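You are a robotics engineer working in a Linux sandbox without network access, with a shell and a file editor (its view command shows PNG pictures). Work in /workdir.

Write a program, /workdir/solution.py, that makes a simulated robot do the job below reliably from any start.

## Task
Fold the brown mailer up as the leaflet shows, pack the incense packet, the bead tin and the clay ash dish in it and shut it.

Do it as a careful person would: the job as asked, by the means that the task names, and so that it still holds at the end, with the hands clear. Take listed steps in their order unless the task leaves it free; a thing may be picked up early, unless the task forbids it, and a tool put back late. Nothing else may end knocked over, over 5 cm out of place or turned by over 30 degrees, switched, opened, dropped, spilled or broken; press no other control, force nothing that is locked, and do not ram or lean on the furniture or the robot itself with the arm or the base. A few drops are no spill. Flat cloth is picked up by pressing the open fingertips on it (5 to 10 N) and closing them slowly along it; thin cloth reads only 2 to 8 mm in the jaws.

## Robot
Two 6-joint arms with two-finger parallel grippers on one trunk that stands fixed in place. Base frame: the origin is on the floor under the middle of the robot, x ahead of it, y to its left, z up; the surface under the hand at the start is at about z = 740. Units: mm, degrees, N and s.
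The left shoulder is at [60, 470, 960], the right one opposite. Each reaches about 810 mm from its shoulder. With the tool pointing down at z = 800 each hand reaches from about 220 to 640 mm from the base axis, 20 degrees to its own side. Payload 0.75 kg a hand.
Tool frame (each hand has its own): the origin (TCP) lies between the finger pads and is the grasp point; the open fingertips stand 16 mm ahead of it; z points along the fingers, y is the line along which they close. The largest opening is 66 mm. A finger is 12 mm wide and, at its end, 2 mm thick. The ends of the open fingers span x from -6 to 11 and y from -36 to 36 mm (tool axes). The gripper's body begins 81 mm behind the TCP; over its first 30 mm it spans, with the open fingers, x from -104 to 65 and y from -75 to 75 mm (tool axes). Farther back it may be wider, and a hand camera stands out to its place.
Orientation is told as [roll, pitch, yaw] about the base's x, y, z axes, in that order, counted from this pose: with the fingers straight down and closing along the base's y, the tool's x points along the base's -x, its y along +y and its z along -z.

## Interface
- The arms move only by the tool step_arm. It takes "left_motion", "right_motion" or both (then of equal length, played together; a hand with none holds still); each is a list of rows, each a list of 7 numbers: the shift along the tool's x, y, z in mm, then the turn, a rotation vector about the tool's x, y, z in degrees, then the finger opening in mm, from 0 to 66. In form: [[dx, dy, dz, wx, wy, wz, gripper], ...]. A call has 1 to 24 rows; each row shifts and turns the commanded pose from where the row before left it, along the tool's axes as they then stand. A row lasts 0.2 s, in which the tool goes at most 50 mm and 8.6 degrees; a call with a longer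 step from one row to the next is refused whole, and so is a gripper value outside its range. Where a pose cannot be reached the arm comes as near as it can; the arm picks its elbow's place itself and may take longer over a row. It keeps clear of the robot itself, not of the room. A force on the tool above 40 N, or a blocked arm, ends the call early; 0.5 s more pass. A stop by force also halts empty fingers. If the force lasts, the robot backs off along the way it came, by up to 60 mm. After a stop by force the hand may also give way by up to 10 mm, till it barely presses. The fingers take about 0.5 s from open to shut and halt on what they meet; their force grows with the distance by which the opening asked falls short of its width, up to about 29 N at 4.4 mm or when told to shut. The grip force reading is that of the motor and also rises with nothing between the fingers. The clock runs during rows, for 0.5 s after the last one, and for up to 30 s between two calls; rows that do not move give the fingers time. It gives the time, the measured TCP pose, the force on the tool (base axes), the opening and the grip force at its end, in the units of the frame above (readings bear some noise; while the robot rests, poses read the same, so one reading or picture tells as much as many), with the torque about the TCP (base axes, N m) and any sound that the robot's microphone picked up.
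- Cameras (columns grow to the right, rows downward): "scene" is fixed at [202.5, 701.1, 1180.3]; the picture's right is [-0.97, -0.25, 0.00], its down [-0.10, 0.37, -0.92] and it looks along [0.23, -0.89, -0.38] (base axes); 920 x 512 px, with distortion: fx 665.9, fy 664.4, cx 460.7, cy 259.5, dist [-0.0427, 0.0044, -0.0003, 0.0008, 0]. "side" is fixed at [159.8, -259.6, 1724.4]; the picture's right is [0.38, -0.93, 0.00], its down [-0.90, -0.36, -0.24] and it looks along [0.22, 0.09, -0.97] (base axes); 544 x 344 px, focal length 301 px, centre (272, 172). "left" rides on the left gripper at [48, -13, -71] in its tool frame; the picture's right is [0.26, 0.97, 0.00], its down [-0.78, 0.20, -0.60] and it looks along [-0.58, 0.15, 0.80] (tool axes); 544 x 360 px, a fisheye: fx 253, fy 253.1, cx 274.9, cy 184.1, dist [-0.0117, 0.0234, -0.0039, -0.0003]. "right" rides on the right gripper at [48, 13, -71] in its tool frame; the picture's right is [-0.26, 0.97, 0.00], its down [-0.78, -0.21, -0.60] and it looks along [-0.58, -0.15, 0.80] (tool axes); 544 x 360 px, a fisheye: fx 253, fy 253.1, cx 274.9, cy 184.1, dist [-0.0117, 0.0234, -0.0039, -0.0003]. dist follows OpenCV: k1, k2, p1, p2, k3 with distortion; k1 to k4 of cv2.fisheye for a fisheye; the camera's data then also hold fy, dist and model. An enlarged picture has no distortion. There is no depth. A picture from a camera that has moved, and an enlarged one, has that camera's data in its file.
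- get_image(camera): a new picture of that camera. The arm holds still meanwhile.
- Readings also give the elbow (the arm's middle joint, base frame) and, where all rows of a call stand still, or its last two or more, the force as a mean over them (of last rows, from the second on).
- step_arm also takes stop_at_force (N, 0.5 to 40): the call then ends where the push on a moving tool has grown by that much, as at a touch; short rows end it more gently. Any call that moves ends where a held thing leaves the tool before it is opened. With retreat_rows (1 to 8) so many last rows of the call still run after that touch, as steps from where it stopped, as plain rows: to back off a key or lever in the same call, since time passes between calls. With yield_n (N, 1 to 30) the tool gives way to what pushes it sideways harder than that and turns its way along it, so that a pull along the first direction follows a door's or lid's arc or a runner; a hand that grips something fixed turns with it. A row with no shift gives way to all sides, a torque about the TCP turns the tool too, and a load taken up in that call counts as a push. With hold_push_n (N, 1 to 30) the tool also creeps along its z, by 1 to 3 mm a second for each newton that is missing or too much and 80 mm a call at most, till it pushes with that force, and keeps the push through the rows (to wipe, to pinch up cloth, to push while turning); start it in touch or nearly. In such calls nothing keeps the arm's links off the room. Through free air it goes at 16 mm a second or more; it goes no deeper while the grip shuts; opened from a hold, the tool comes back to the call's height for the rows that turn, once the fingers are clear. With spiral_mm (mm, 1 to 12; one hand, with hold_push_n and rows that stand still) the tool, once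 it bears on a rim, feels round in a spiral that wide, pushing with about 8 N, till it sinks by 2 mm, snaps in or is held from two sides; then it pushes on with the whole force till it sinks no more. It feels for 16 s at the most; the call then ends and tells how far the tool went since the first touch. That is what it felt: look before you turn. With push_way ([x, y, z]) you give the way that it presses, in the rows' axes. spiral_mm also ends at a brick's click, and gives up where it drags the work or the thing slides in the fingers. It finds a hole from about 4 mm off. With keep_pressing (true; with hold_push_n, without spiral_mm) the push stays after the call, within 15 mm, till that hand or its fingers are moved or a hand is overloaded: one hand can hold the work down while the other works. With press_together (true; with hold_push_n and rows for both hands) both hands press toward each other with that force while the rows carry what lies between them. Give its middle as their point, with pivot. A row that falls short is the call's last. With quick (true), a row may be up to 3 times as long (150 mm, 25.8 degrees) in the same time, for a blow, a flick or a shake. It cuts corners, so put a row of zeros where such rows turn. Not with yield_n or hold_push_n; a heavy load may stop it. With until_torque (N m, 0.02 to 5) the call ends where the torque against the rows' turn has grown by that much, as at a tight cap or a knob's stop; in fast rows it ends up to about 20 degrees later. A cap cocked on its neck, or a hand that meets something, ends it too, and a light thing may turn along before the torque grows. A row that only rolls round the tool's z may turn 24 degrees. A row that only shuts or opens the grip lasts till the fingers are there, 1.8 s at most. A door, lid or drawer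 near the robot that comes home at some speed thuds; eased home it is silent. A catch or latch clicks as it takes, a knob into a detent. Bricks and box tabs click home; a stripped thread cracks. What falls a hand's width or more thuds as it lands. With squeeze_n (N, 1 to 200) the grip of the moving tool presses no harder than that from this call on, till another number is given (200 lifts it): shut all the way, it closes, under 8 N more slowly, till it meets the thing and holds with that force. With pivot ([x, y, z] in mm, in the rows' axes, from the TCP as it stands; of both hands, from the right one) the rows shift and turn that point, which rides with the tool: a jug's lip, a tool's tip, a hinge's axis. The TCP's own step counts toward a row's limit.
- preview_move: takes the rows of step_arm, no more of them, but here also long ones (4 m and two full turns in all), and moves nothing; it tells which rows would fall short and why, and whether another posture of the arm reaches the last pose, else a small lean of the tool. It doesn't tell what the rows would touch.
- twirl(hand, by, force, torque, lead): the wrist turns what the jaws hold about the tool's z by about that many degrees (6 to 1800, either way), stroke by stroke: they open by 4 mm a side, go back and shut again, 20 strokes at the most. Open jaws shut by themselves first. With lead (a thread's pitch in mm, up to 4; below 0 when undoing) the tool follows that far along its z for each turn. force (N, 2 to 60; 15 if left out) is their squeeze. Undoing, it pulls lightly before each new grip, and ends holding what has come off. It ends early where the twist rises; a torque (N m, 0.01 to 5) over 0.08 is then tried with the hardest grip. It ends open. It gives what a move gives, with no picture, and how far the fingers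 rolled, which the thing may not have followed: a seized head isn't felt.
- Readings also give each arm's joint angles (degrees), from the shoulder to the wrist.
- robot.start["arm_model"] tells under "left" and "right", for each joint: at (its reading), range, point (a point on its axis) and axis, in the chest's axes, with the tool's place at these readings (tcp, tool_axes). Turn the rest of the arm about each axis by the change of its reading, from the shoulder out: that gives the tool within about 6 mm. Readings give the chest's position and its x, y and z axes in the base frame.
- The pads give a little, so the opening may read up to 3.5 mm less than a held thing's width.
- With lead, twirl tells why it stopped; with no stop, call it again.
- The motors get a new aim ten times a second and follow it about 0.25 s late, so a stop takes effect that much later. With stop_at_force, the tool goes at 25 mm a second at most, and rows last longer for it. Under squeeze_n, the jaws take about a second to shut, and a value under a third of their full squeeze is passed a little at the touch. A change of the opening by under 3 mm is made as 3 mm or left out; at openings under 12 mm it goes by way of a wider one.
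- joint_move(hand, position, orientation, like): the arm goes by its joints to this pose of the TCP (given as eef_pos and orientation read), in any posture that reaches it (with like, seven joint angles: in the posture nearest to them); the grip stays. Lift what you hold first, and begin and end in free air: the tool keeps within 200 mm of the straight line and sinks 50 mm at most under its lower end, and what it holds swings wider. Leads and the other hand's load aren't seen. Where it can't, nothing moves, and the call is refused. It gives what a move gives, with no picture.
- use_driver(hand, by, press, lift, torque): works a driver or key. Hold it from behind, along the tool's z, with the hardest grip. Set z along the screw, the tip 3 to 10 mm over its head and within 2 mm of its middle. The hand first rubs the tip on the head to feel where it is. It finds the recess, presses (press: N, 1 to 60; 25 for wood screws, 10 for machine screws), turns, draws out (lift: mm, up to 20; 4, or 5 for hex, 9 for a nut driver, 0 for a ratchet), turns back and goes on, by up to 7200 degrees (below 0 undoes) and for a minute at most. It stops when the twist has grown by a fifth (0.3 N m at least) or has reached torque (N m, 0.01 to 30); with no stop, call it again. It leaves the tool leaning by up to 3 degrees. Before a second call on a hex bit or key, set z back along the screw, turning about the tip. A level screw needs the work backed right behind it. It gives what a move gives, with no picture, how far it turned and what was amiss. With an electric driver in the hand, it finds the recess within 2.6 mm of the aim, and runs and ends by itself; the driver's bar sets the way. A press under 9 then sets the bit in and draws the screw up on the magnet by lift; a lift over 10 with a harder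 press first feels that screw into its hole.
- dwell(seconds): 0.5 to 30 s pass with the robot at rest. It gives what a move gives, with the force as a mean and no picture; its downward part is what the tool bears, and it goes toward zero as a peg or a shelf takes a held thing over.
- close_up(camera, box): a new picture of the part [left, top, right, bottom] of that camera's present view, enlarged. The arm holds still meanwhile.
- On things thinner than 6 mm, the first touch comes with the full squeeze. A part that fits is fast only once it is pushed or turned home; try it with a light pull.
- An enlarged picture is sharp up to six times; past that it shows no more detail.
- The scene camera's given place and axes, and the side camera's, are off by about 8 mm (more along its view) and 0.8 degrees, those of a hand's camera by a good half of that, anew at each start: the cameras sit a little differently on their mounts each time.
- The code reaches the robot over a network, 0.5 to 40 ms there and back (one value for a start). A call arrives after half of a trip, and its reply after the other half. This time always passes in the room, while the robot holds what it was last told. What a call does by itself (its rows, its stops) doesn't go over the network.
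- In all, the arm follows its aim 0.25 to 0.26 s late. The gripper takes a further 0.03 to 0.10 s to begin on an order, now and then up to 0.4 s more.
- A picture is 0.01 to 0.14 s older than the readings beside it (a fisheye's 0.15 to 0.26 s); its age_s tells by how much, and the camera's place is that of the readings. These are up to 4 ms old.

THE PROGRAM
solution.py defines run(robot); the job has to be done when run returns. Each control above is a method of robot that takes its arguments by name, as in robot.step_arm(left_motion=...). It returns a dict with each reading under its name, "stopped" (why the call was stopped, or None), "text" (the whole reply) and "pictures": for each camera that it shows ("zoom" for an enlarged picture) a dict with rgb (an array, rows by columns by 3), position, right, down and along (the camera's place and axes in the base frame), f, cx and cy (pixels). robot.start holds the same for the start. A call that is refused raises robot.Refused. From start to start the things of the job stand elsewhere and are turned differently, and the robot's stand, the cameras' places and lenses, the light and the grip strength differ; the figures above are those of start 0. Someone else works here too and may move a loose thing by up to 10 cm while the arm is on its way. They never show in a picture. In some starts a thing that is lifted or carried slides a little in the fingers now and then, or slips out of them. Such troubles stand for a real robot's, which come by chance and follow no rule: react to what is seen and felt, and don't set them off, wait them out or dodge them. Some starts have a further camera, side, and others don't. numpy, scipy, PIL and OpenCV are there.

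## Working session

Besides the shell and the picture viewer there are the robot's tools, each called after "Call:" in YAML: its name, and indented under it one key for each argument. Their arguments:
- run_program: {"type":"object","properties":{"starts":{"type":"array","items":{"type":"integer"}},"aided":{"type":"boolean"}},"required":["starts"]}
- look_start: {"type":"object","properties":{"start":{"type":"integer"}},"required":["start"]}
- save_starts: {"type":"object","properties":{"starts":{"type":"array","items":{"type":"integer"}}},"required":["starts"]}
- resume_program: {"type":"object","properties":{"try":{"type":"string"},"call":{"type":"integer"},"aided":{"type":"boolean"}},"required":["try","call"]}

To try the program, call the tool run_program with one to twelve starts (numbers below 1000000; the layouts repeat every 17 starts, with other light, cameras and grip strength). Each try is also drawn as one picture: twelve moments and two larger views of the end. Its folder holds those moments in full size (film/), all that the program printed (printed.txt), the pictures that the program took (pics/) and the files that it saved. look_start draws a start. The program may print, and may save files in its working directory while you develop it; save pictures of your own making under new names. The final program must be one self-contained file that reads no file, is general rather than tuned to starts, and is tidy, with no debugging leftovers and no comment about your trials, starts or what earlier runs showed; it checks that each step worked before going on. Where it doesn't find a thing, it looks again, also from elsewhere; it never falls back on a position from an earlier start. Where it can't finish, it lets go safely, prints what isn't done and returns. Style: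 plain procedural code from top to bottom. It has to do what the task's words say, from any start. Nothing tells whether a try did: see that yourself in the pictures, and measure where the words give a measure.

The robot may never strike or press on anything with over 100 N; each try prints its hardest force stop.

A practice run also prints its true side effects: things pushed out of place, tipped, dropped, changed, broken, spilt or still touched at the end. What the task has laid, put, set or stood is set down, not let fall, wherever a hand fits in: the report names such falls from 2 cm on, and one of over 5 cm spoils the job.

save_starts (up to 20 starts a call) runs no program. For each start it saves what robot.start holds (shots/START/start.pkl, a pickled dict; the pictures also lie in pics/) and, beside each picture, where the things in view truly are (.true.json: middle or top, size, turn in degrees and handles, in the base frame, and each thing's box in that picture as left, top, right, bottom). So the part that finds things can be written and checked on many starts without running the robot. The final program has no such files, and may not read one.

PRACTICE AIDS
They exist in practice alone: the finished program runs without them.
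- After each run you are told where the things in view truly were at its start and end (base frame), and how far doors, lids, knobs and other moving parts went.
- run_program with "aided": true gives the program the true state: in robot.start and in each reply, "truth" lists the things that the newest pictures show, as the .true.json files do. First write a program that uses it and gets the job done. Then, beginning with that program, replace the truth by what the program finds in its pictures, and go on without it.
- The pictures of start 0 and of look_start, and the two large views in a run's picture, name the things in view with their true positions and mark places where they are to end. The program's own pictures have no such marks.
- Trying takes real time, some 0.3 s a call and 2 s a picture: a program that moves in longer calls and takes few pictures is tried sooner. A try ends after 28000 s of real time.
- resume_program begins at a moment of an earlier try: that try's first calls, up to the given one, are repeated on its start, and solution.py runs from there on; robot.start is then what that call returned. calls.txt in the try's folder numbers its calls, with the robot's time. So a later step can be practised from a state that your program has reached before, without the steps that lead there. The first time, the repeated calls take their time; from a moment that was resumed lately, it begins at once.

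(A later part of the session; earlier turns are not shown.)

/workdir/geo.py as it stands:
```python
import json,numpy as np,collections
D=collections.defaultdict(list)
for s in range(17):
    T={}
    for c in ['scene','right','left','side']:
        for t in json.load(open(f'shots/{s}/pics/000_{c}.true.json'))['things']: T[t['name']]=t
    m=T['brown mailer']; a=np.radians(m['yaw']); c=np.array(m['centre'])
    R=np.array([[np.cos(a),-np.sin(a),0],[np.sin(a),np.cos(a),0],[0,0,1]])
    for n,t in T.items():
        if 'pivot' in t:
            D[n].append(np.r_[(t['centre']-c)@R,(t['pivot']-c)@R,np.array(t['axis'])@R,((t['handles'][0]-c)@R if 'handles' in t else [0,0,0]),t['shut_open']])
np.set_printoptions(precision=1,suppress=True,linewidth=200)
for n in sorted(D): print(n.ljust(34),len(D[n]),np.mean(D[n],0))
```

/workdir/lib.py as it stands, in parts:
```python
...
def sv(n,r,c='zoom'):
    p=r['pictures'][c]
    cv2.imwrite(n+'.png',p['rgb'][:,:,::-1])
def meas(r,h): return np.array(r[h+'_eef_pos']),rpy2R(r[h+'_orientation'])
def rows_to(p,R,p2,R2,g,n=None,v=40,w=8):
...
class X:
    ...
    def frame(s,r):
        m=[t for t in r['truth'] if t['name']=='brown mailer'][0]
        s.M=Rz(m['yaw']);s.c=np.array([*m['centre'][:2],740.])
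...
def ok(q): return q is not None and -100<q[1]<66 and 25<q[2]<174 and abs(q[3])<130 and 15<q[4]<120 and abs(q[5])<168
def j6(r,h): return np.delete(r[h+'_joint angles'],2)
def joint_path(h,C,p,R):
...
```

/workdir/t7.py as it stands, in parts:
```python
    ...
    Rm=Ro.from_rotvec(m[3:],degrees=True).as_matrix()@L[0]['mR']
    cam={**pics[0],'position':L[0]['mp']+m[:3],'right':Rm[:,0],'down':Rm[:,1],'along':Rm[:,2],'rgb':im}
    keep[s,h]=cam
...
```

```bash
mkdir -p /workdir/old && cd /workdir && mv t?.py geo.py old/ 2>/dev/null; cat > core.py <<'E'
from types import SimpleNamespace

import cv2
import numpy as np
from scipy.ndimage import gaussian_filter1d
from scipy.optimize import least_squares
from scipy.spatial.transform import Rotation

TABLE = 740.0
CARD = 2.9
TIP = np.array([2.8, 0, 16.0])
SIDE = {"left": -1, "right": 1}
OTHER = {"left": "right", "right": "left"}
X, Y, Z = np.eye(3)


class Failed(Exception):
    """A step of the job could not be done."""


# ---------------------------------------------------------------- geometry

def sin(degrees):
    return np.sin(np.radians(degrees))


def cos(degrees):
    return np.cos(np.radians(degrees))


def unit(v):
    return np.asarray(v, float) / np.linalg.norm(v)


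def turn(axis, degrees=1.0):
    """Rotation matrix for a turn about an axis, or for a rotation vector in degrees."""
    return cv2.Rodrigues(np.asarray(axis, float) * np.radians(degrees))[0]


def turn_vector(R):
    return Rotation.from_matrix(R).as_rotvec(degrees=True)


def axes(along, closing):
    """Tool axes with the fingers pointing one way and closing, as nearly as can be, another."""
    z = unit(along)
    y = unit(closing - z * np.dot(closing, z))
    return np.c_[np.cross(y, z), y, z]


# ---------------------------------------------------------------- the arms

def forward(hand, q):
    """TCP, tool axes and the places of the joints for six joint angles."""
    s = SIDE[hand]
    R, p = turn(s * Z, q[0]), np.array([60, -470.0 * s, 960])
    places = [p]
    for axis, angle, link in ((Y, q[1], [59.55, 0, 300]), (Y, q[2], [0, 0, 300]), (s * Z, q[3], [0, 0, 0]),
                              (Y, q[4], [0, 0, 0]), (s * Z, q[5], [0, 0, 199.75])):
        R = R @ turn(axis, angle)
        p = p + R @ link
        places.append(p)
    return p, R, places


def inverse(hand, p, R):
    """Joint angles for a pose of the TCP; None where it lies out of reach."""
    s = SIDE[hand]
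    wrist = p - 199.75 * R[:, 2] - [60, -470.0 * s, 960]
    upper, crook = np.hypot(59.55, 300), np.degrees(np.arctan2(59.55, 300))
    c = (wrist @ wrist - upper ** 2 - 300 ** 2) / (600 * upper)
    if abs(c) >= 1:
        return None
    bend = np.degrees(np.arccos(c))
    waist = np.degrees(np.arctan2(wrist[1], wrist[0]))
    shoulder = np.degrees(np.arctan2(np.hypot(*wrist[:2]), wrist[2])
                          - np.arctan2(300 * sin(bend), upper + 300 * cos(bend))) - crook
    W = (turn(Z, waist) @ turn(Y, shoulder + bend + crook)).T @ R
    roll, pitch, spin = np.degrees([np.arctan2(W[1, 2], W[0, 2]), np.arccos(np.clip(W[2, 2], -1, 1)),
                                    np.arctan2(W[2, 1], -W[2, 0])])
    return np.array([s * waist, shoulder, bend + crook, s * roll, pitch, s * spin])


def comfortable(q):
    return q is not None and -100 < q[1] < 66 and 28 < q[2] < 172 and abs(q[3]) < 130 and 18 < q[4] < 120 \
        and abs(q[5]) < 168


def weight_torques(hand, q):
    """Torques in N m that the arm's own weight puts on the shoulder and on the elbow."""
    _, R, places = forward(hand, q)
    shoulder, elbow, wrist = places[:3]
    out = turn(SIDE[hand] * Z, q[0])[:, 0] * 9.81 / 1000
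    outer = 0.4 * (0.6 * elbow + 0.4 * wrist) + 0.25 * (0.15 * elbow + 0.85 * wrist) + 0.75 * (wrist + 95 * R[:, 2])
    return np.array([(outer - 1.4 * shoulder + 0.544 * (elbow - shoulder)) @ out, (outer - 1.4 * elbow) @ out])


def reading_error(hand, q, fit):
    """How far the joints truly stand from their readings: a fixed part and the sag under weight."""
    error = fit[:6].copy()
    error[1:3] += fit[6:8] * weight_torques(hand, q)
    return error


def read_pose(reply, hand):
    R = Rotation.from_euler("xyz", reply[hand + "_orientation"], degrees=True).as_matrix() @ np.diag([-1.0, 1, -1])
    return np.array(reply[hand + "_eef_pos"], float), R


def read_joints(job, hand):
    q = inverse(hand, *read_pose(job.reply, hand))
    return np.delete(job.reply[hand + "_joint angles"], 2) if q is None else q


def true_joints(job, hand):
    q = read_joints(job, hand)
    return q + reading_error(hand, q, job.arm[hand].fit)


def tip_pose(job, hand):
    """Where the point midway between the fingertips truly is, with the tool's axes."""
    p, R, _ = forward(hand, true_joints(job, hand))
    return p + R @ TIP, R


def tip_joints(hand, tip, R):
    return inverse(hand, tip - R @ TIP, R)


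def new_job(robot):
    job = SimpleNamespace(robot=robot, reply=robot.start, arm={}, views=[], origin=None, frame=None)
    for hand in SIDE:
        fit = np.zeros(14)
        fit[7] = -0.1
        job.arm[hand] = SimpleNamespace(fit=fit, sent=read_pose(robot.start, hand), grip=66.0, way=np.zeros(6),
                                        trim=np.zeros((3, 6)))
        job.arm[hand].aim = true_joints(job, hand)
        job.arm[hand].anchor = job.arm[hand].aim.copy()
    return job


FRICTION = np.array([0.1, 0.6, 0.35, 0.1, 0.12, 0.28])


def lead(hand, q, way):
    """By how much the joints' commands must lead them against friction and weight."""
    ahead = FRICTION * way
    ahead[1:3] += np.array([-0.2, 0.2]) - np.array([0.12, 0.0]) * (weight_torques(hand, q) - 6)
    return ahead


def command_rows(arm, hand, path):
    """Rows of step_arm that take the true joints along a path of (joints, opening)."""
    rows, sent = [], []
    for q, grip in path:
        moves = np.abs(q - arm.anchor) > 0.04
        arm.way = np.where(moves, np.sign(q - arm.anchor), arm.way)
        arm.anchor = np.where(moves, q, arm.anchor)
        trim = arm.trim[arm.way.astype(int), np.arange(6)]
        p, R, _ = forward(hand, q - reading_error(hand, q, arm.fit) + lead(hand, q, arm.way) + trim)
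        p0, R0 = arm.sent
        shift, swing = R0.T @ (p - p0), turn_vector(R0.T @ R)
        share = min(1, 49.5 / (np.linalg.norm(shift) + 1e-9), 8.5 / (np.linalg.norm(swing) + 1e-9))
        rows.append([*map(float, shift * share), *map(float, swing * share), float(grip)])
        arm.sent = (p0 + R0 @ shift * share, R0 @ turn(swing * share))
        arm.aim, arm.grip = q, grip
        sent.append(arm.sent)
    return rows, sent


def learn_lead(job, hand):
    """With the hand at rest in free air, take up what is left between its aim and its place."""
    arm, q = job.arm[hand], true_joints(job, hand)
    miss = np.clip(arm.aim - q, -1.5, 1.5)
    arm.trim[arm.way.astype(int), np.arange(6)] += miss * 0.4
    arm.trim += miss * 0.6
    arm.aim, arm.anchor = q, q.copy()


def play(job, paths, **options):
    """Run joint paths of one or both hands together; gives the reason of a stop, or None."""
    count = max(map(len, paths.values()))
    paths = {hand: path + path[-1:] * (count - len(path)) for hand, path in paths.items()}
    for first in range(0, count, 24):
        motions = {hand + "_motion": command_rows(job.arm[hand], hand, path[first:first + 24])[0]
                   for hand, path in paths.items()}
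        job.reply = job.robot.step_arm(**motions, **options)
        if job.reply["stopped"]:
            for hand in paths:
                arm = job.arm[hand]
                arm.sent, arm.aim = read_pose(job.reply, hand), true_joints(job, hand)
                arm.anchor = arm.aim.copy()
            return job.reply["stopped"]
    return None


def aim_pose(job, hand):
    p, R, _ = forward(hand, job.arm[hand].aim)
    return p + R @ TIP, R


def line_path(job, hand, stations, step=25.0):
    """Joint path that takes the fingertips straight through stations of (tip, axes, opening)."""
    (p0, R0), path = aim_pose(job, hand), []
    for p, R, grip in stations:
        swing = turn_vector(R0.T @ R)
        count = int(max(np.linalg.norm(p - p0) / step, np.linalg.norm(swing) / min(6.0, step / 2.5))) + 1
        for k in range(1, count + 1):
            q = tip_joints(hand, p0 + (p - p0) * k / count, R0 @ turn(swing * k / count))
            if q is None:
                raise Failed("the %s hand does not reach" % hand)
            path.append((q, grip))
        p0, R0 = p, R
    return path


def joint_path(job, hand, tip, R, grip):
    """Joint path for a long way through free air."""
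    q0, q1 = job.arm[hand].aim, tip_joints(hand, tip, R)
    if q1 is None:
        raise Failed("the %s hand does not reach" % hand)
    for count in range(1, 90):
        way = np.linspace(q0, q1, count + 1)
        poses = [forward(hand, q) for q in way]
        if np.abs(q1 - q0).max() < 11 * count and all(
                np.linalg.norm(a[0] - b[0]) < 42 and np.linalg.norm(turn_vector(a[1].T @ b[1])) < 7.5
                for a, b in zip(poses, poses[1:])):
            break
    return [(q, grip) for q in way[1:]]


def settle(job, hands, within=0.7):
    """Correct hands that stand in free air till their fingertips are where they were sent."""
    goals = {hand: job.arm[hand].aim for hand in hands}
    wanted = {hand: aim_pose(job, hand)[0] for hand in hands}
    for attempt in range(5):
        off = [hand for hand in hands if np.linalg.norm(tip_pose(job, hand)[0] - wanted[hand]) > within]
        if not off or attempt == 4:
            break
        for hand in off:
            learn_lead(job, hand)
        play(job, {hand: [(goals[hand], job.arm[hand].grip)] * 2 for hand in off})
    for hand in hands:
        learn_lead(job, hand)


# ---------------------------------------------------------------- pictures

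def project(camera, points):
    """Pixels of points of the base frame."""
    d = np.asarray(points, float) - camera["position"]
    x, y, z = d @ camera["right"], d @ camera["down"], d @ camera["along"]
    k = camera.get("dist")
    if camera.get("model") == "fisheye":
        r = np.hypot(x, y) + 1e-9
        t = np.arctan2(r, z)
        t2 = np.minimum(t * t, 3)
        scale = t * (1 + t2 * (k[0] + t2 * (k[1] + t2 * (k[2] + t2 * k[3])))) / r
        u, v = x * scale, y * scale
    else:
        u, v = x / np.maximum(z, 1), y / np.maximum(z, 1)
        if k is not None:
            r2 = np.minimum(u * u + v * v, 2)
            scale = 1 + r2 * (k[0] + r2 * (k[1] + r2 * k[4]))
            u, v = (u * scale + 2 * k[2] * u * v + k[3] * (r2 + 2 * u * u),
                    v * scale + k[2] * (r2 + 2 * v * v) + 2 * k[3] * u * v)
    return np.stack([camera["f"] * u + camera["cx"], camera.get("fy", camera["f"]) * v + camera["cy"]], -1)


def camera_axes(camera):
    return np.c_[camera["right"], camera["down"], camera["along"]]


def placed(camera, position, R):
    return {**camera, "position": position, "right": R[:, 0], "down": R[:, 1], "along": R[:, 2]}


def nudged(camera, change):
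    """The camera shifted by three numbers in mm and turned by three in degrees."""
    return placed(camera, camera["position"] + change[:3], turn(change[3:]) @ camera_axes(camera))


def sample(image, pixels):
    """Values of a one-channel image between its pixels; zero outside it."""
    flat = pixels.reshape(-1, 2).astype(np.float32)
    grid = np.pad(flat, ((0, -len(flat) % 1024), (0, 0))).reshape(-1, 1024, 2)
    return cv2.remap(image, grid[..., 0], grid[..., 1], cv2.INTER_LINEAR).ravel()[:len(flat)].reshape(pixels.shape[:-1])


def camera_pose(view, fit):
    """Where a hand's camera truly was, given the fit of that arm's joints and of the camera's mount."""
    p, R, _ = forward(view.hand, view.q + reading_error(view.hand, view.q, fit))
    return p + R @ (view.mount + fit[8:11]), R @ turn(fit[11:]) @ view.mount_axes


def hand_view(job, hand):
    """A new picture of a hand's camera, placed where the camera truly is."""
    picture = job.robot.get_image(camera=hand)["pictures"][hand]
    p, R = read_pose(job.reply, hand)
    view = SimpleNamespace(hand=hand, q=read_joints(job, hand), mount=R.T @ (picture["position"] - p),
                           mount_axes=R.T @ camera_axes(picture))
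    view.camera = placed(picture, *camera_pose(view, job.arm[hand].fit))
    return view


# ---------------------------------------------------------------- the flat blank in pictures

OUTLINE = [[(0, -106), (5, -107), (9, -110.5), (11, -116.9), (90.5, -116.9), (90.5, -115.3), (114.6, -113.1),
            (139.5, -99.4), (139.5, -60), (135.3, -56.2)],
           [(139, -55.3), (157, -55.3), (157, -51.3), (223.4, -48.4), (223.4, -40)],
           [(223.4, -17), (223.4, 17)],
           [(223.4, 40), (223.4, 48.4), (157, 51.3), (157, 55.3), (139, 55.3)],
           [(135.3, 56.2), (139.5, 60), (139.5, 99.4), (114.6, 113.1), (98, 114.6)],
           [(101.6, 125.4), (109.4, 130.7), (120.3, 142.6), (128.2, 152.3), (135.9, 163.2), (135.9, 195.3),
            (82.8, 214.1), (82.8, 221)],
           [(77.5, 223), (77.5, 256), (75.5, 265), (71, 272), (64, 276.4), (55.5, 277.8), (0, 277.8)]]
CREASES = [[(0, -54), (88, -54)], [(0, 54), (88, 54)], [(0, 117), (80, 117)], [(0, 220.5), (76, 220.5)],
           [(93.2, -14), (93.2, 14)], [(93.2, 42), (93.2, 50)], [(93.2, -50), (93.2, -42)], [(160, -48), (160, 48)],
           [(86.6, 19), (86.6, 37)], [(86.6, -37), (86.6, -19)], [(90, -112), (90, -60)], [(90, 60), (90, 112)],
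           [(82, 124), (82, 210)]]


def blank_marks():
    """Points along the flat blank's rim and creases, with their outward normals and a flag for creases."""
    marks = []
    for crease, lines in enumerate((OUTLINE, CREASES)):
        for line in lines:
            for a, b in zip(np.array(line, float), line[1:]):
                count, (dx, dy) = int(round(np.linalg.norm(b - a) / 4)), unit(b - a)
                for k in range(count):
                    x, y = a + (b - a) * (k + 0.5) / count
                    marks += [[s * x, y, CARD, s * dy, -dx, 0, crease] for s in (1, -1)]
    marks = np.array(marks)
    return marks[:, :3], marks[:, 3:6], marks[:, 6] > 0


def tones(camera):
    """A hue that is higher on wood than on card, the log brightness, and where either can be trusted."""
    log = np.log(cv2.GaussianBlur(camera["rgb"].astype(np.float32), (0, 0), 0.7) + 3)
    hue, light = 2.5 * log[..., 1] - log[..., 2] - 1.5 * log[..., 0], log[..., 1]
    good = ((log[..., 0] - log[..., 2] > 0.3) & (light > np.percentile(light, 80) - 1)).astype(np.uint8)
    good = cv2.morphologyEx(good, cv2.MORPH_CLOSE, np.ones((5, 5), np.uint8))
    return hue, light, cv2.erode(good, np.ones((5, 5), np.uint8), borderValue=0).astype(np.float32)


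def match_blank(camera, origin, frame, doubt=1.0):
    """Move a camera till the flat blank's model fits its picture.

    Gives the moved camera, the information matrix of its pose and the share of the marks that were found.
    """
    hue, light, good = tones(camera)
    points, normals, crease = blank_marks()
    width = np.where(np.abs(points[:, 0]) == 160, 4.5, 2.4)
    points, normals = points @ frame.T + origin, normals @ frame.T
    points[~crease & (np.sum(normals * (camera["position"] - points), 1) > 0), 2] -= CARD

    def marks_seen(change):
        moved = nudged(camera, change)
        at = project(moved, points)
        along = project(moved, points + np.cross(normals, Z)) - at
        along /= np.linalg.norm(along, axis=1)[:, None]
        across = np.c_[-along[:, 1], along[:, 0]]
        scale = np.sum(across * (project(moved, points + normals) - at), 1)
        return at, along, across * np.sign(scale)[:, None], np.abs(scale)

    smooth = cv2.GaussianBlur(hue * good, (0, 0), 3) / (cv2.GaussianBlur(good, (0, 0), 3) + 1e-3)
    slopes = [np.clip(cv2.Sobel(smooth, -1, *way) / 8, -0.01, 0.01) * good for way in ((1, 0), (0, 1))]
    across = marks_seen(np.zeros(6))[2][~crease]
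    random, spread = np.random.default_rng(0), np.array([8, 8, 6, 3, 3, 3]) * doubt
    tried = random.normal(size=(400, 6)) * spread
    for shrink in (0.4, 0.25, 0.15, 0.1, 0.05):
        at = np.array([project(nudged(camera, change), points[~crease]) for change in tried])
        score = np.sum(sample(slopes[0], at) * across[:, 0] + sample(slopes[1], at) * across[:, 1], 1)
        best = tried[np.argsort(-score)[:12]]
        tried = np.r_[best, np.repeat(best, 14, 0) + random.normal(size=(168, 6)) * spread * shrink]
    change, offsets, index = best[0], np.arange(-30, 30.1, 0.5), np.arange(len(points))
    prior = np.diag(1 / np.array([15, 15, 15, 6, 6, 6.0]) ** 2)
    for reach in (8, 6, 5, 4, 3, 2.5, 2.5):
        at, along, across, scale = marks_seen(change)
        grid = (at[:, None, None] + offsets[None, :, None, None] * across[:, None, None]
                + np.arange(-3, 4, 1.5)[None, None, :, None] * along[:, None, None])
        clear = cv2.erode((sample(good, grid).min(2) > 0.9).astype(np.uint8), np.ones((1, 13), np.uint8)) > 0
        answer = gaussian_filter1d(sample(hue, grid).mean(2), 3.5, order=1) / 0.005
        profile, sigmas = sample(light, grid).mean(2), np.round(np.clip(width * scale * 2, 2, 14))
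        for sigma in np.unique(sigmas[crease]):
            these = crease & (sigmas == sigma)
            answer[these] = gaussian_filter1d(profile[these], sigma, order=2) * sigma ** 2 / 0.018
        distance, weight = nearest_peaks(np.where(clear & (np.abs(offsets) <= reach + 1), answer, 0), offsets, reach)
        slope = np.stack([np.sum((project(nudged(camera, change + e * 0.01), points) - at) * across, 1) * 100
                          for e in np.eye(6)], 1)
        step, information, trust = robust_step(slope, distance, weight, max(1.5, reach / 2.5), prior, change)
        change = change + step
    return nudged(camera, change), information, trust.sum() / max(60, clear[index, 60].sum())


def nearest_peaks(answer, offsets, reach):
    """For each row of answers, the offset of a strong peak near the middle and a weight for it."""
    peaks = np.where((answer >= np.roll(answer, 1, 1)) & (answer >= np.roll(answer, -1, 1)), answer, 0)
    k = np.clip(np.argmax(np.minimum(peaks, 2) * np.exp(-0.5 * (offsets / reach) ** 2), 1), 1, len(offsets) - 2)
    a, b, c = (answer[np.arange(len(answer)), k + d] for d in (-1, 0, 1))
    fine = np.clip((c - a) / np.maximum(2 * (2 * b - a - c), 1e-6), -1, 1) * (offsets[1] - offsets[0])
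    return offsets[k] + fine, np.clip((b - 0.3) / 0.5, 0, 1) * (a > 0) * (c > 0)


def robust_step(slope, distance, weight, scale, prior, so_far):
    """A Gauss-Newton step that gives little weight to what does not fit."""
    step = np.zeros(slope.shape[1])
    for _ in range(6):
        trust = weight / (1 + ((distance - slope @ step) / scale) ** 2) ** 2
        information = slope.T @ (slope * trust[:, None]) + prior
        step = np.linalg.solve(information, slope.T @ (trust * distance) - prior @ so_far)
    return step, information, trust


# ---------------------------------------------------------------- calibration on the flat blank

FIT_DOUBT = np.array([1.5, 1.5, 1.5, 2.5, 1.5, 2.5, 0.05, 0.08, 4, 4, 4, 0.5, 0.5, 0.5])


def view_blank(job, hand, doubt):
    """Picture the flat blank and note where the camera stands against it."""
    view = hand_view(job, hand)
    camera, information, view.share = match_blank(view.camera, job.origin, job.frame, doubt)
    if view.share < 0.35:
        return False
    view.position = job.frame.T @ (camera["position"] - job.origin)
    view.axes = job.frame.T @ camera_axes(camera)
    spread = 4 * np.linalg.inv(information) + np.diag([0.4, 0.4, 0.4, 0.12, 0.12, 0.12]) ** 2
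    view.whiten, view.lie = np.linalg.inv(np.linalg.cholesky(spread)), len(job.lies) - 1
    job.views.append(view)
    return True


def lie_frame(lie):
    return np.array([lie[0], lie[1], TABLE]), turn(Z, lie[2])


def calibrate(job):
    """Fit both arms' joint errors, their cameras' mounts and each lie of the blank to all views of it."""
    usual = np.zeros(14)
    usual[7] = -0.1

    def misses(x):
        fits, lies = {"left": x[:14], "right": x[14:28]}, x[28:].reshape(-1, 3)
        out = [(fit - usual) / FIT_DOUBT for fit in fits.values()] + [(lies - job.lies).ravel() / 30]
        for view in job.views:
            (p, R), (origin, frame) = camera_pose(view, fits[view.hand]), lie_frame(lies[view.lie])
            miss = view.whiten @ np.r_[p - origin - frame @ view.position, turn_vector(R @ (frame @ view.axes).T)]
            out.append(miss / (1 + miss @ miss / 25) ** 0.35)
        return np.concatenate(out)

    x = least_squares(misses, np.r_[job.arm["left"].fit, job.arm["right"].fit, np.ravel(job.lies)],
                      ftol=1e-4, max_nfev=15).x
    for hand, fit in (("left", x[:14]), ("right", x[14:28])):
        arm = job.arm[hand]
        change = reading_error(hand, arm.aim, fit) - reading_error(hand, arm.aim, arm.fit)
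        arm.fit, arm.aim, arm.anchor = fit, arm.aim + change, arm.anchor + change
    job.lies = list(x[28:].reshape(-1, 3))
    job.origin, job.frame = lie_frame(job.lies[-1])
    return misses(x)


def travel(job, hand, tip, R, grip=None, rest=0):
    """Swing a hand through free air to a pose."""
    path = joint_path(job, hand, tip, R, job.arm[hand].grip if grip is None else grip)
    stopped = play(job, {hand: path + path[-1:] * rest})
    if stopped:
        raise Failed("the %s hand met something on its way: %s" % (hand, stopped))
    learn_lead(job, hand)


def leaning(hand, tilt, toward, spin):
    """Tool axes tilted inward (toward 0) or forward (toward 90), and spun inward about the upright."""
    s = SIDE[hand]
    return axes([sin(tilt) * sin(toward), s * sin(tilt) * cos(toward), -cos(tilt)], turn(Z, s * spin) @ Y)


def looking_at(hand, target, R, distance):
    """A fingertip place in reach from which the hand's camera looks at the target, or beside it."""
    s = SIDE[hand]
    tip = target + R @ (TIP - np.array([48, 13 * s, -71]) - distance * np.array([-0.58, -0.15 * s, 0.8]))
    tip[2] = max(tip[2], TABLE + 75)
    tip[0] = max(tip[0], 290)
    for _ in range(30):
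        if comfortable(tip_joints(hand, tip, R)):
            return tip
        tip = tip + 15 * unit([330, -300 * s, TABLE + 130] - tip)
    return None


def park(job, *hands):
    paths = {hand: joint_path(job, hand, np.array([300, -330.0 * SIDE[hand], 980]), leaning(hand, 0, 0, 0),
                              job.arm[hand].grip) for hand in hands}
    play(job, paths)
    for hand in hands:
        learn_lead(job, hand)


CALIBRATION_VIEWS = [(10, 60, 20, 330), (35, 0, 40, 260), (40, -40, 90, 230), (10, 0, 100, 230), (25, 60, 60, 220),
                     (15, 180, 10, 230), (30, -20, -30, 220), (15, -70, -70, 230)]


def survey(job, hand):
    """Look at the flat blank from several sides with one hand."""
    for number, (tilt, toward, spin, distance) in enumerate(CALIBRATION_VIEWS):
        R = leaning(hand, tilt, toward, spin)
        tip = looking_at(hand, job.origin + job.frame @ [0, 50, 0] - 30 * SIDE[hand] * Y, R, distance)
        if tip is not None:
            travel(job, hand, tip, R, 66, rest=2)
            if view_blank(job, hand, 1.0 if number < 3 else 0.5) and number in (0, 2):
                calibrate(job)
    park(job, hand)
E
cat > dev.py <<'E'
from core import *
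import core, pickle, os, glob, time
np.set_printoptions(precision=1,suppress=True,linewidth=220)
class Rob:
    def __init__(s,r,n=0): s.r=r;s.n=n;s.start=r.start;s.Refused=r.Refused;s.last=r.start;s.sounds=[]
    def __getattr__(s,k):
        f=getattr(s.r,k)
        def g(**kw):
            o=f(**kw);s.n+=1;s.last=o
            for l in o['text'].split('\n'):
                if 'sound' in l.lower() or 'click' in l or 'thud' in l or 'crack' in l: print('   [%d]'%s.n,l[:200])
            if o.get('stopped'): print('   [%d] STOP'%s.n,o['stopped'])
            return o
        return g
def mark(job,name):
    r=job.robot;job.robot=None;v=job.views
    job.views=[SimpleNamespace(**{k:x for k,x in vars(w).items() if k!='camera'}) for w in v]
    pickle.dump((r.n,job),open('mark_%s.pkl'%name,'wb'));job.robot=r;job.views=v
    print('== mark',name,'call',r.n,'t',job.reply['time'])
def resume(robot,run,name):
    n,job=pickle.load(open(glob.glob('/workdir/runs/%s*/mark_%s.pkl'%(run,name))[0],'rb'))
    job.robot=Rob(robot,n);return job
def truth_lie(r):
    m=[t for t in r['truth'] if t['name']=='brown mailer'][0]
    return np.array([*m['centre'][:2],m['yaw']],float)
def W(job,p): return job.origin+job.frame@np.array(p,float)
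def show(job,h,tag=''):
    p,R=tip_pose(job,h);a,A=aim_pose(job,h);r=job.reply
    print(tag,h[0],'aim',job.frame.T@(a-job.origin),'at',job.frame.T@(p-job.origin),'rot %.1f'%np.linalg.norm(turn_vector(A.T@R)),'F',job.frame.T@r[h+'_wrist_force'],'g',r[h+'_opening'],r[h+'_grip_force'])
def angles(r,thr=.4):
    T=r.get('truth',[])
    sh=lambda n:''.join(w[0] for w in n[13:].split())
    return ' '.join('%s=%.1f'%(sh(t['name']),t['now']) for t in T if 'now' in t and 'mailer' in t['name'] and abs(t['now'])>thr)+' '+str([(t['centre'],t['yaw'],t['tilt']) for t in T if t['name']=='brown mailer'])
def peek(job,P,rad,name,cam='scene'):
    pic=job.robot.start['pictures'].get(cam) if not hasattr(job,'fixed') else job.fixed[cam]
    P=W(job,P);c=project(pic,P);s=pic['f']*rad/((P-pic['position'])@pic['along']);H,Wd=pic['rgb'].shape[:2]
    box=[max(0,c[0]-s*Wd/H),max(0,c[1]-s),min(Wd,c[0]+s*Wd/H),min(H,c[1]+s)]
    r=job.robot.close_up(camera=cam,box=[int(b) for b in box])
    cv2.imwrite(name+'.png',r['pictures']['zoom']['rgb'][:,:,::-1]);print('  ',name,angles(r));return r
E
cat > solution.py <<'E'
import sys; sys.path.insert(0,'/workdir')
from dev import *
def run(robot):
    job=new_job(Rob(robot));job.fixed=robot.start['pictures']
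    job.lies=[truth_lie(robot.start)+[5,-4,2]];job.origin,job.frame=lie_frame(job.lies[0])
    park(job,'left','right')
    for h in SIDE: survey(job,h)
    t=time.time();m=calibrate(job);print('time',time.time()-t)
    print([round(v.share,2) for v in job.views]);print(np.linalg.norm(m[31:].reshape(-1,6),axis=1))
    print(job.lies,truth_lie(robot.start));
    for h in SIDE: print(job.arm[h].fit)
    mark(job,'cal')
    for h in SIDE:
        s=SIDE[h]
        for P,R in (([s*60,0,0],leaning(h,0,0,0)),([s*190,0,0],leaning(h,35,0,0)),([s*40,100,0],leaning(h,25,30,70))):
            R=R;travel(job,h,W(job,P)+50*Z,R,0)
            play(job,{h:line_path(job,h,[(W(job,P)+8*Z,R,0)])});show(job,h,'raw');settle(job,[h]);show(job,h,'set')
            for z in (6,4,3,2,1,-1):
                play(job,{h:line_path(job,h,[(W(job,P)+z*Z,R,0)]*2)});show(job,h)
            play(job,{h:line_path(job,h,[(W(job,P)+50*Z,R,0)])});learn_lead(job,h)
        park(job,h)
E
```

```text
(no output)
```

Call:
run_program:
  starts: [13,7]
  aided: true

```text
start 13: the program ran to its end; ended at 143 s after 115 calls; force stops 0; side effects: none; picture: runs/010_start13/film.png
truly, at the start (base frame, mm): brown mailer middle [334.0, 12.0, 741.0], turned -72.0 degrees; incense packet middle [500.0, -375.0, 749.0], turned -170.0 degrees; brown mailer inside top [338.0, 13.0, 743.0], turned -72.0 degrees; bead tin middle [446.0, 296.0, 749.0], turned -21.0 degrees; clay ash dish middle [586.0, -210.0, 748.0], turned 59.0 degrees; brown mailer left outer wall middle [295.0, 130.0, 741.0], turned to -0.0 degrees (shut 90.0, open 0.0); brown mailer left back ear middle [378.0, 146.0, 741.0], turned to 0.0 degrees (shut 90.0, open 0.0); brown mailer back wall middle [415.0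, 39.0, 741.0], turned to -0.0 degrees (shut 90.0, open 0.0); brown mailer left wall top middle [284.0, 164.0, 741.0], turned to 0.0 degrees (shut 90.0, open 0.0); brown mailer left front ear middle [219.0, 93.0, 741.0], turned to -0.0 degrees (shut 90.0, open 0.0); brown mailer front wall middle [253.0, -15.0, 741.0], turned to 0.0 degrees (shut 90.0, open 0.0); brown mailer left inner wall middle [273.0, 196.0, 741.0], turned to 0.0 degrees (shut 90.0, open 0.0); brown mailer left lid wing middle [462.0, 165.0, 741.0], turned to 0.0 degrees (shut 90.0, open 0.0); brown mailer lid middle [495.0, 65.0, 741.0], turned to -0.0 degrees (shut 90.0, open 0.0); brown mailer right back ear middle [450.0, -70.0, 741.0], turned to 0.0 degrees (shut 90.0, open 0.0); brown mailer right inner wall middle [395.0, -173.0, 741.0], turned to 0.0 degrees (shut 90.0, open 0.0)
truly, at the end (base frame, mm): brown mailer middle [335.0, 10.0, 742.0], turned -72.0 degrees; incense packet middle [500.0, -375.0, 749.0], turned -170.0 degrees; brown mailer inside top [339.0, 12.0, 743.0], turned -72.0 degrees; bead tin middle [446.0, 296.0, 749.0], turned -21.0 degrees; clay ash dish middle [586.0, -210.0, 748.0], turned 59.0 degrees; clay bough middle [425.0, -455.0, 784.0], turned 0.0 degrees; clay trunk middle [370.0, -513.0, 810.0], turned -90.0 degrees; brown mailer left inner wall middle [274.0, 195.0, 741.0], turned to 0.2 degrees (shut 90.0, open 0.0); brown mailer left wall top middle [285.0, 162.0, 742.0], turned to -0.2 degrees (shut 90.0, open 0.0); brown mailer right inner wall middle [396.0, -174.0, 742.0], turned to 0.1 degrees (shut 90.0, open 0.0); clay wreath middle [467.0, -513.0, 809.0], turned 0.0 degrees; pegged painting block middle [425.0, -485.0, 756.0], turned -90.0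 degrees; brown mailer right front ear middle [291.0, -124.0, 742.0], turned to -0.0 degrees (shut 90.0, open 0.0); brown mailer right wall top middle [385.0, -141.0, 742.0], turned to -0.1 degrees (shut 90.0, open 0.0); brown mailer left back ear middle [379.0, 145.0, 742.0], turned to 0.0 degrees (shut 90.0, open 0.0); brown mailer left outer wall middle [296.0, 129.0, 742.0], turned to 0.0 degrees (shut 90.0, open 0.0)
truly, parts that move: brown mailer left outer wall turns from 90 (shut) to 0 (open) degrees: -0 at the start, -0 to -0 on the way, 0 at the end; brown mailer left back ear turns from 90 (shut) to 0 (open) degrees: 0 at the start, 0 to 0 on the way, 0 at the end; brown mailer back wall turns from 90 (shut) to 0 (open) degrees: -0 at the start, -0 to -0 on the way, 0 at the end; brown mailer left wall top turns from 90 (shut) to 0 (open) degrees: 0 at the start, -0.2 to 0 on the way, -0.2 at the end; brown mailer left front ear turns from 90 (shut) to 0 (open) degrees: -0 at the start, -0 to -0 on the way, 0 at the end; brown mailer front wall turns from 90 (shut) to 0 (open) degrees: 0 at the start, 0 to 0 on the way, 0 at the end; brown mailer left inner wall turns from 90 (shut) to 0 (open) degrees: 0 at the start, 0 to 0.2 on the way, 0.2 at the end; brown mailer left lid wing turns from 90 (shut) to 0 (open) degrees: 0 at the start, 0 to 0 on the way, 0 at the end
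6.] at [-39.   99.4   8.9] rot 0.4 F [-2.2 -1.7  0.4] g 0.0 25.9
 l aim [-40. 100.   4.] at [-39.   99.6   7.1] rot 0.4 F [-2.6 -0.8  1.9] g 0.0 26.2
 l aim [-40. 100.   3.] at [-39.1  99.7   6. ] rot 0.4 F [-1.2 -2.1  0.3] g 0.0 25.9
 l aim [-40. 100.   2.] at [-38.7 100.1   6.1] rot 0.4 F [-2.7 -2.   0.4] g 0.0 25.6
 l aim [-40. 100.   1.] at [-38.4 100.3   6.1] rot 0.5 F [-2.5 -1.9  2.6] g 0.0 25.4
 l aim [-40. 100.  -1.] at [-37.4 100.6   5.9] rot 0.7 F [-4.  -1.7  4.2] g 0.0 26.2
raw r aim [60.  0.  8.] at [59.4  2.5  7.5] rot 0.6 F [ 2.5 -4.6  1.5] g 0.0 24.6
set r aim [62.2  2.8 10.2] at [62.2  2.8 10.2] rot 0.0 F [-1.8  3.  -1.9] g 0.0 25.0
 r aim [60.  0.  6.] at [58.4 -0.2  9. ] rot 0.3 F [ 2.7 -3.8  1.1] g 0.0 24.7
 r aim [60.  0.  4.] at [58.1 -0.2  8.3] rot 0.2 F [ 3.  -3.3  0.9] g 0.0 25.0
 r aim [60.  0.  3.] at [58.1 -0.2  7.1] rot 0.3 F [ 2.8 -3.2  1.3] g 0.0 24.7
 r aim [60. -0.  2.] at [57.9 -0.   5.7] rot 0.2 F [ 2.  -3.3  1.3] g 0.0 24.7
 r aim [60.  0.  1.] at [58.1 -0.1  4.3] rot 0.3 F [ 2.5 -3.   1.2] g 0.0 25.2
 r aim [60.  0. -1.] at [58.2 -0.3  2.9] rot 0.3 F [ 1.5 -2.6  0.8] g 0.0 24.7
raw r aim [190.  -0.   8.] at [187.4   1.8  11.5] rot 0.6 F [ 0.3 -1.6  2.1] g 0.0 24.8
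set r aim [189.1   1.    7.1] at [189.1   1.    7.1] rot 0.0 F [0.4 1.8 0.5] g 0.0 25.2
 r aim [190.   0.   6.] at [190.    0.6   6.5] rot 0.4 F [ 0.2 -0.7  0.5] g 0.0 25.3
 r aim [190.   0.   4.] at [191.2  -1.4   4. ] rot 0.7 F [ 0.2 -2.8  2.5] g 0.0 25.2
 r aim [190.   0.   3.] at [191.2  -1.4   3.9] rot 0.7 F [ 0.6 -4.3  3.2] g 0.0 25.3
 r aim [190.   0.   2.] at [191.2  -1.4   3.8] rot 0.7 F [ 0.7 -4.8  5.3] g 0.0 24.8
 r aim [190.   0.   1.] at [191.1  -1.2   3.8] rot 0.7 F [ 0.6 -3.7  5.8] g 0.0 24.8
 r aim [190.  -0.  -1.] at [191.1  -1.1   3.7] rot 0.8 F [ 1.9 -5.2  9. ] g 0.0 24.9
raw r aim [ 40. 100.   8.] at [ 43.5 101.6   5.9] rot 1.0 F [ 2.  -3.4  1.2] g 0.0 24.9
set r aim [39.8 99.   8.8] at [39.8 99.   8.8] rot 0.0 F [ 2.5 -3.7  0.4] g 0.0 24.9
 r aim [ 40. 100.   6.] at [ 38.7 100.2   9.3] rot 0.2 F [ 2.3 -3.5  0.8] g 0.0 24.8
 r aim [ 40. 100.   4.] at [ 38.6 100.5   8.3] rot 0.2 F [ 2.2 -4.   1.6] g 0.0 25.1
 r aim [ 40. 100.   3.] at [ 38.7 100.4   7.4] rot 0.1 F [ 1.6 -2.3  0.8] g 0.0 25.0
 r aim [ 40. 100.   2.] at [ 38.7 100.5   7. ] rot 0.2 F [ 1.5 -3.4  0.4] g 0.0 24.5
 r aim [ 40. 100.   1.] at [ 38.5 100.8   6.3] rot 0.3 F [ 0.6 -2.5  1.5] g 0.0 25.2
 r aim [ 40. 100.  -1.] at [ 38.2 101.3   6. ] rot 0.3 F [ 2.5 -3.2  3. ] g 0.0 24.8

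start 7: the program ran to its end; ended at 141 s after 113 calls; force stops 0; side effects: none; picture: runs/010_start7/film.png
truly, at the start (base frame, mm): brown mailer middle [368.0, -8.0, 741.0], turned -124.0 degrees; incense packet middle [346.0, -419.0, 749.0], turned 144.0 degrees; brown mailer inside top [372.0, -11.0, 743.0], turned -124.0 degrees; bead tin middle [280.0, 260.0, 749.0], turned -135.0 degrees; clay ash dish middle [388.0, -319.0, 748.0], turned 62.0 degrees; brown mailer front wall middle [298.0, 39.0, 741.0], turned to 0.0 degrees (shut 90.0, open 0.0); brown mailer left front ear middle [362.0, 133.0, 741.0], turned to -0.0 degrees (shut 90.0, open 0.0); brown mailer left outer wall middle [438.0, 95.0, 741.0], turned to -0.0 degrees (shut 90.0, open 0.0); brown mailer left wall top middle [458.0, 124.0, 741.0], turned to 0.0 degrees (shut 90.0, open 0.0); brown mailer back wall middle [439.0, -56.0, 741.0], turned to -0.0 degrees (shut 90.0, open 0.0); brown mailer right front ear middle [235.0, -56.0, 741.0], turned to -0.0 degrees (shut 90.0, open 0.0); brown mailer left back ear middle [502.0, 39.0, 741.0], turned to 0.0 degrees (shut 90.0, open 0.0); brown mailer left inner wall middle [477.0, 152.0, 741.0], turned to 0.0 degrees (shut 90.0, open 0.0); brown mailer right outer wall middle [298.0, -112.0, 741.0], turned to -0.0 degrees (shut 90.0, open 0.0); brown mailer right back ear middle [374.0, -150.0, 741.0], turned to 0.0 degrees (shut 90.0, open 0.0); clay bough middle [425.0, -505.0, 784.0], turned 0.0 degrees
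truly, at the end (base frame, mm): brown mailer middle [371.0, -6.0, 742.0], turned -124.0 degrees; incense packet middle [346.0, -419.0, 749.0], turned 144.0 degrees; brown mailer inside top [374.0, -8.0, 743.0], turned -124.0 degrees; bead tin middle [280.0, 260.0, 749.0], turned -135.0 degrees; clay ash dish middle [388.0, -319.0, 748.0], turned 62.0 degrees; clay bough middle [425.0, -505.0, 784.0], turned 0.0 degrees; brown mailer right inner wall middle [261.0, -166.0, 742.0], turned to 0.1 degrees (shut 90.0, open 0.0); clay trunk middle [370.0, -563.0, 810.0], turned -90.0 degrees; brown mailer right wall top middle [281.0, -138.0, 742.0], turned to -0.1 degrees (shut 90.0, open 0.0); brown mailer right back ear middle [376.0, -147.0, 742.0], turned to 0.0 degrees (shut 90.0, open 0.0); folded teal t-shirt middle [385.0, 550.0, 771.0], turned -89.0 degrees; brown mailer right lid wing middle [452.0, -189.0, 742.0], turned to 0.0 degrees (shut 90.0, open 0.0); brown mailer left front ear middle [365.0, 135.0, 742.0], turned to 0.0 degrees (shut 90.0, open 0.0); brown mailer right outer wall middle [300.0, -109.0, 742.0], turned to 0.0 degrees (shut 90.0, open 0.0); folded teal t-shirt middle [390.0, 557.0, 750.0], turned -91.0 degrees; pegged painting block middle [425.0, -535.0, 756.0], turned -90.0 degrees
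truly, parts that move: brown mailer front wall turns from 90 (shut) to 0 (open) degrees: 0 at the start, 0 to 0 on the way, 0 at the end; brown mailer left front ear turns from 90 (shut) to 0 (open) degrees: -0 at the start, -0 to -0 on the way, 0 at the end; brown mailer left outer wall turns from 90 (shut) to 0 (open) degrees: -0 at the start, -0 to -0 on the way, 0 at the end; brown mailer left wall top turns from 90 (shut) to 0 (open) degrees: 0 at the start, -0.1 to 0 on the way, -0.1 at the end; brown mailer back wall turns from 90 (shut) to 0 (open) degrees: -0 at the start, -0 to -0 on the way, -0 at the end; brown mailer right front ear turns from 90 (shut) to 0 (open) degrees: -0 at the start, -0 to -0 on the way, 0 at the end; brown mailer left back ear turns from 90 (shut) to 0 (open) degrees: 0 at the start, 0 to 0 on the way, 0 at the end; brown mailer left inner wall turns from 90 (shut) to 0 (open) degrees: 0 at the start, 0 to 0.1 on the way, 0.1 at the end
4.4
 l aim [-40. 100.   6.] at [-39.  101.    8.7] rot 0.4 F [ 0.5 -2.8  0.8] g 0.0 24.3
 l aim [-40. 100.   4.] at [-39.2 102.    9.2] rot 0.6 F [ 0.  -1.9  1.4] g 0.0 24.2
 l aim [-40. 100.   3.] at [-39.4 101.3   6.1] rot 0.4 F [-1.2 -2.1  1.3] g 0.0 24.8
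 l aim [-40. 100.   2.] at [-39.4 101.8   6.2] rot 0.5 F [-0.5 -1.2  0.7] g 0.0 24.6
 l aim [-40. 100.   1.] at [-39.7 101.8   5.5] rot 0.5 F [-0.3 -3.9  2.5] g 0.0 23.9
 l aim [-40. 100.  -1.] at [-39.5 102.3   5.4] rot 0.6 F [-1.1 -5.1  3.1] g 0.0 24.4
raw r aim [60.  0.  8.] at [58.3  2.  10.5] rot 0.6 F [-1.2  0.8  0.9] g 0.0 22.2
set r aim [59.5  0.6  9. ] at [59.5  0.6  9. ] rot 0.0 F [-2.3  0.3 -1.8] g 0.0 21.7
 r aim [60. -0.  6.] at [57.9 -1.3  7.6] rot 0.4 F [3.4 0.4 0.2] g 0.0 22.0
 r aim [60. -0.  4.] at [57.8 -1.1  7.2] rot 0.4 F [ 3.4 -0.2  0.5] g 0.0 22.2
 r aim [60.  0.  3.] at [58.1 -1.   5.7] rot 0.4 F [ 3.1 -0.1  1.1] g 0.0 21.2
 r aim [60. -0.  2.] at [57.6 -0.9  4.3] rot 0.5 F [ 2.8 -1.4  1.3] g 0.0 21.4
 r aim [60. -0.  1.] at [58.2 -1.   2.7] rot 0.4 F [ 3.7 -0.4  1.2] g 0.0 21.9
 r aim [60. -0. -1.] at [57.9 -0.8  2.2] rot 0.5 F [ 2.8 -0.   3.7] g 0.0 21.7
raw r aim [190.   0.   8.] at [190.5   1.    7.5] rot 0.4 F [ 1.8 -1.   1.2] g 0.0 21.2
set r aim [189.2   0.    7.9] at [189.2   0.    7.9] rot 0.0 F [0.6 0.3 1.6] g 0.0 21.9
 r aim [190.   0.   6.] at [190.7  -0.9   5.8] rot 0.4 F [ 1.5 -1.3  1.3] g 0.0 21.8
 r aim [190.   0.   4.] at [191.2  -0.6   3.6] rot 0.5 F [ 1.4 -0.1  2.3] g 0.0 21.1
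 r aim [190.   0.   3.] at [190.4  -0.7   3.2] rot 0.4 F [ 3.1 -0.6  5. ] g 0.0 21.9
 r aim [190.   0.   2.] at [189.8  -0.8   3.1] rot 0.2 F [2.9 0.2 6.9] g 0.0 21.6
 r aim [190.   0.   1.] at [189.3  -0.8   2.9] rot 0.3 F [ 4.1 -0.7  9.9] g 0.0 21.7
 r aim [190.   0.  -1.] at [188.6  -0.8   2.7] rot 0.5 F [ 4.9 -0.4 11.5] g 0.0 22.0
raw r aim [ 40. 100.   8.] at [ 40.5 100.2  11.5] rot 0.7 F [-0.3  0.4  1. ] g 0.0 21.4
set r aim [40.2 99.6  7.8] at [40.2 99.6  7.8] rot 0.0 F [-0.6 -0.2 -1.6] g 0.0 21.4
 r aim [ 40. 100.   6.] at [39.  99.2  7.6] rot 0.3 F [-0.1  0.4  1.2] g 0.0 21.6
 r aim [ 40. 100.   4.] at [39.  99.2  6.2] rot 0.4 F [-0.1  0.3  1.2] g 0.0 21.5
 r aim [ 40. 100.   3.] at [38.8 99.1  5.2] rot 0.4 F [-1.   0.3  2.6] g 0.0 22.2
 r aim [ 40. 100.   2.] at [37.6 99.3  5.3] rot 0.5 F [ 2.9 -0.4  3.4] g 0.0 21.7
 r aim [ 40. 100.   1.] at [37.5 99.3  5.2] rot 0.6 F [ 4.  -1.   4.4] g 0.0 22.0
 r aim [ 40. 100.  -1.] at [36.6 99.8  5. ] rot 0.8 F [ 4.7 -0.3  6.9] g 0.0 21.6
```

```bash
cd /workdir && head -32 runs/010_start13/printed.txt; head -8 runs/010_start7/printed.txt; tail -3 runs/010_start13/calls.txt
```

```text
time 0.5456812381744385
[np.float64(0.71), np.float64(0.55), np.float64(0.45), np.float64(0.53), np.float64(0.59), np.float64(0.65), np.float64(0.61), np.float64(0.58), np.float64(0.73), np.float64(0.63), np.float64(0.68), np.float64(0.67), np.float64(0.63), np.float64(0.71), np.float64(0.66), np.float64(0.59)]
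[1.4 1.5 3.3 1.2 1.6 2.4 1.7 1.9 0.7 3.  1.  0.7 2.1 1.8 1.3 1.4]
[array([334.4,  10.9, -71.5])] [334.  12. -72.]
[ 0.4  0.   0.2 -1.2  0.  -2.7 -0.  -0.1 -0.1 -0.  -2.8 -0.1 -0.4  0.1]
[ 1.5  0.1 -0.  -3.1 -0.6  0.7  0.  -0.1 -4.  -1.1  5.4 -0.  -0.1  0. ]
== mark cal call 35 t 54.1
raw l aim [-60.  -0.   8.] at [-56.9   1.4  11.1] rot 0.5 F [0.2 0.5 1.2] g 0.0 26.0
set l aim [-58.   -0.1   9.6] at [-58.   -0.1   9.6] rot 0.0 F [ 1.5 -0.3 -1.3] g 0.0 25.7
 l aim [-60.  -0.   6.] at [-57.7  -0.1   9.5] rot 0.3 F [0.3 2.  1. ] g 0.0 26.0
 l aim [-60.  -0.   4.] at [-57.9   0.1   6.9] rot 0.4 F [ 0.6 -0.1  0.5] g 0.0 26.0
 l aim [-60.  -0.   3.] at [-57.9   0.1   5.2] rot 0.4 F [0.1 0.5 1.9] g 0.0 25.6
 l aim [-60.  -0.   2.] at [-58.5   0.1   3.9] rot 0.3 F [ 0.9 -0.1  1.9] g 0.0 25.6
 l aim [-60.  -0.   1.] at [-58.8  -0.1   2.8] rot 0.3 F [ 0.4 -0.   1.2] g 0.0 25.9
 l aim [-60.   0.  -1.] at [-58.8   0.1   2.6] rot 0.3 F [-1.  -0.2  7.8] g 0.0 25.0
raw l aim [-190.    0.    8.] at [-195.8   -3.1    7.3] rot 0.7 F [-0.8 -0.5  2. ] g 0.0 25.5
set l aim [-189.8   -0.     6.7] at [-189.8   -0.     6.7] rot 0.0 F [-0.3 -0.1  1.7] g 0.0 25.5
 l aim [-190.    0.    6.] at [-191.8   -1.9    4.6] rot 1.0 F [-1.3 -0.6  0.1] g 0.0 25.5
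 l aim [-190.   -0.    4.] at [-192.3   -1.9    3.4] rot 0.7 F [-0.3  0.7  2.1] g 0.0 25.8
 l aim [-190.   -0.    3.] at [-191.2   -2.     3.2] rot 0.9 F [-1.9 -1.   3.9] g 0.0 26.0
 l aim [-190.    0.    2.] at [-190.1   -1.9    3.1] rot 1.0 F [-3.2 -1.4  7.9] g 0.0 25.7
 l aim [-190.   -0.    1.] at [-189.5   -1.9    3.1] rot 1.1 F [-4.  -0.8  9. ] g 0.0 25.5
 l aim [-190.    0.   -1.] at [-189.2   -1.8    2.8] rot 1.2 F [-6.3 -1.7 12.4] g 0.0 25.6
raw l aim [-40. 100.   8.] at [-38.2 100.3   5.8] rot 0.9 F [-2.9 -0.7  2.8] g 0.0 25.5
set l aim [-39.8  99.6   8.7] at [-39.8  99.6   8.7] rot 0.0 F [0.9 1.3 1.1] g 0.0 25.7
 l aim [-40. 100.   6.] at [-39.   99.4   8.9] rot 0.4 F [-2.2 -1.7  0.4] g 0.0 25.9
 l aim [-40. 100.   4.] at [-39.   99.6   7.1] rot 0.4 F [-2.6 -0.8  1.9] g 0.0 26.2
 l aim [-40. 100.   3.] at [-39.1  99.7   6. ] rot 0.4 F [-1.2 -2.1  0.3] g 0.0 25.9
 l aim [-40. 100.   2.] at [-38.7 100.1   6.1] rot 0.4 F [-2.7 -2.   0.4] g 0.0 25.6
 l aim [-40. 100.   1.] at [-38.4 100.3   6.1] rot 0.5 F [-2.5 -1.9  2.6] g 0.0 25.4
 l aim [-40. 100.  -1.] at [-37.4 100.6   5.9] rot 0.7 F [-4.  -1.7  4.2] g 0.0 26.2
raw r aim [60.  0.  8.] at [59.4  2.5  7.5] rot 0.6 F [ 2.5 -4.6  1.5] g 0.0 24.6
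time 0.5558130741119385
[np.float64(0.69), np.float64(0.63), np.float64(0.61), np.float64(0.62), np.float64(0.68), np.float64(0.68), np.float64(0.62), np.float64(0.65), np.float64(0.7), np.float64(0.7), np.float64(0.6), np.float64(0.67), np.float64(0.65), np.float64(0.66), np.float64(0.66), np.float64(0.64)]
[1.  2.1 1.  1.5 1.4 1.5 1.2 1.  1.1 1.1 2.3 2.5 1.8 2.1 2.5 1.2]
[array([ 368.1,  -11.7, -124.8])] [ 368.   -8. -124.]
[-0.1 -0.5  0.7  1.8 -1.3 -1.6  0.  -0.1 -2.5  3.7  1.6 -0.  -0.4  0. ]
[-1.5 -0.2  0.4  1.6  2.2 -3.8  0.  -0.1 -0.1  2.6 -5.4 -0.2 -0.7 -0.2]
== mark cal call 35 t 54.0
raw l aim [-60.  -0.   8.] at [-57.5   2.5   9. ] rot 0.4 F [-0.7 -3.3  1.6] g 0.0 24.2
113 139.4 s step_arm
114 140.5 s step_arm
115 143.2 s step_arm
```

```bash
cd /workdir && cat >> dev.py <<'E'
import builtins
_log=[None]
def print(*a,**k):
    if _log[0] is None: _log[0]=open('log.txt','a')
    builtins.print(*a,**k,file=_log[0],flush=True)
E
cat > solution.py <<'E'
import sys; sys.path.insert(0,'/workdir')
from dev import *
def run(robot):
    job=resume(robot,'010_start13','cal')
    P={'left':(W(job,[-120,0,60]),leaning('left',10,0,0)),'right':(W(job,[190,0,60]),leaning('right',35,0,40))}
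    for h in SIDE: travel(job,h,*P[h],0)
    q0={h:inverse(h,*job.arm[h].sent) for h in SIDE};D=[]
    def send(dq,n=1):
        m={}
        for h in SIDE:
            p,R,_=forward(h,q0[h]+dq);p0,R0=job.arm[h].sent;job.arm[h].sent=(p,R)
            m[h+'_motion']=[[*map(float,R0.T@(p-p0)),*map(float,turn_vector(R0.T@R)),0]]+[[0]*7]*(n-1)
        job.reply=job.robot.step_arm(**m)
        D.append((dq,{h:read_joints(job,h)-q0[h] for h in SIDE}))
    sg=np.array([1,1,-1,1,1,1.])
    for a in list(np.arange(0,2.01,.125))+[2,2,2]+list(np.arange(2,-.6,-.125))+[-.5,-.5]+[.5,1,1.5,1,.5,0,-.5,1.5,1.5,-.5,-.5,2,1.5,1,.5,0,.5,1,1.5,2,2.5]: send(a*sg)
    pickle.dump(D,open('id.pkl','wb'))
E
```

```text
(no output)
```

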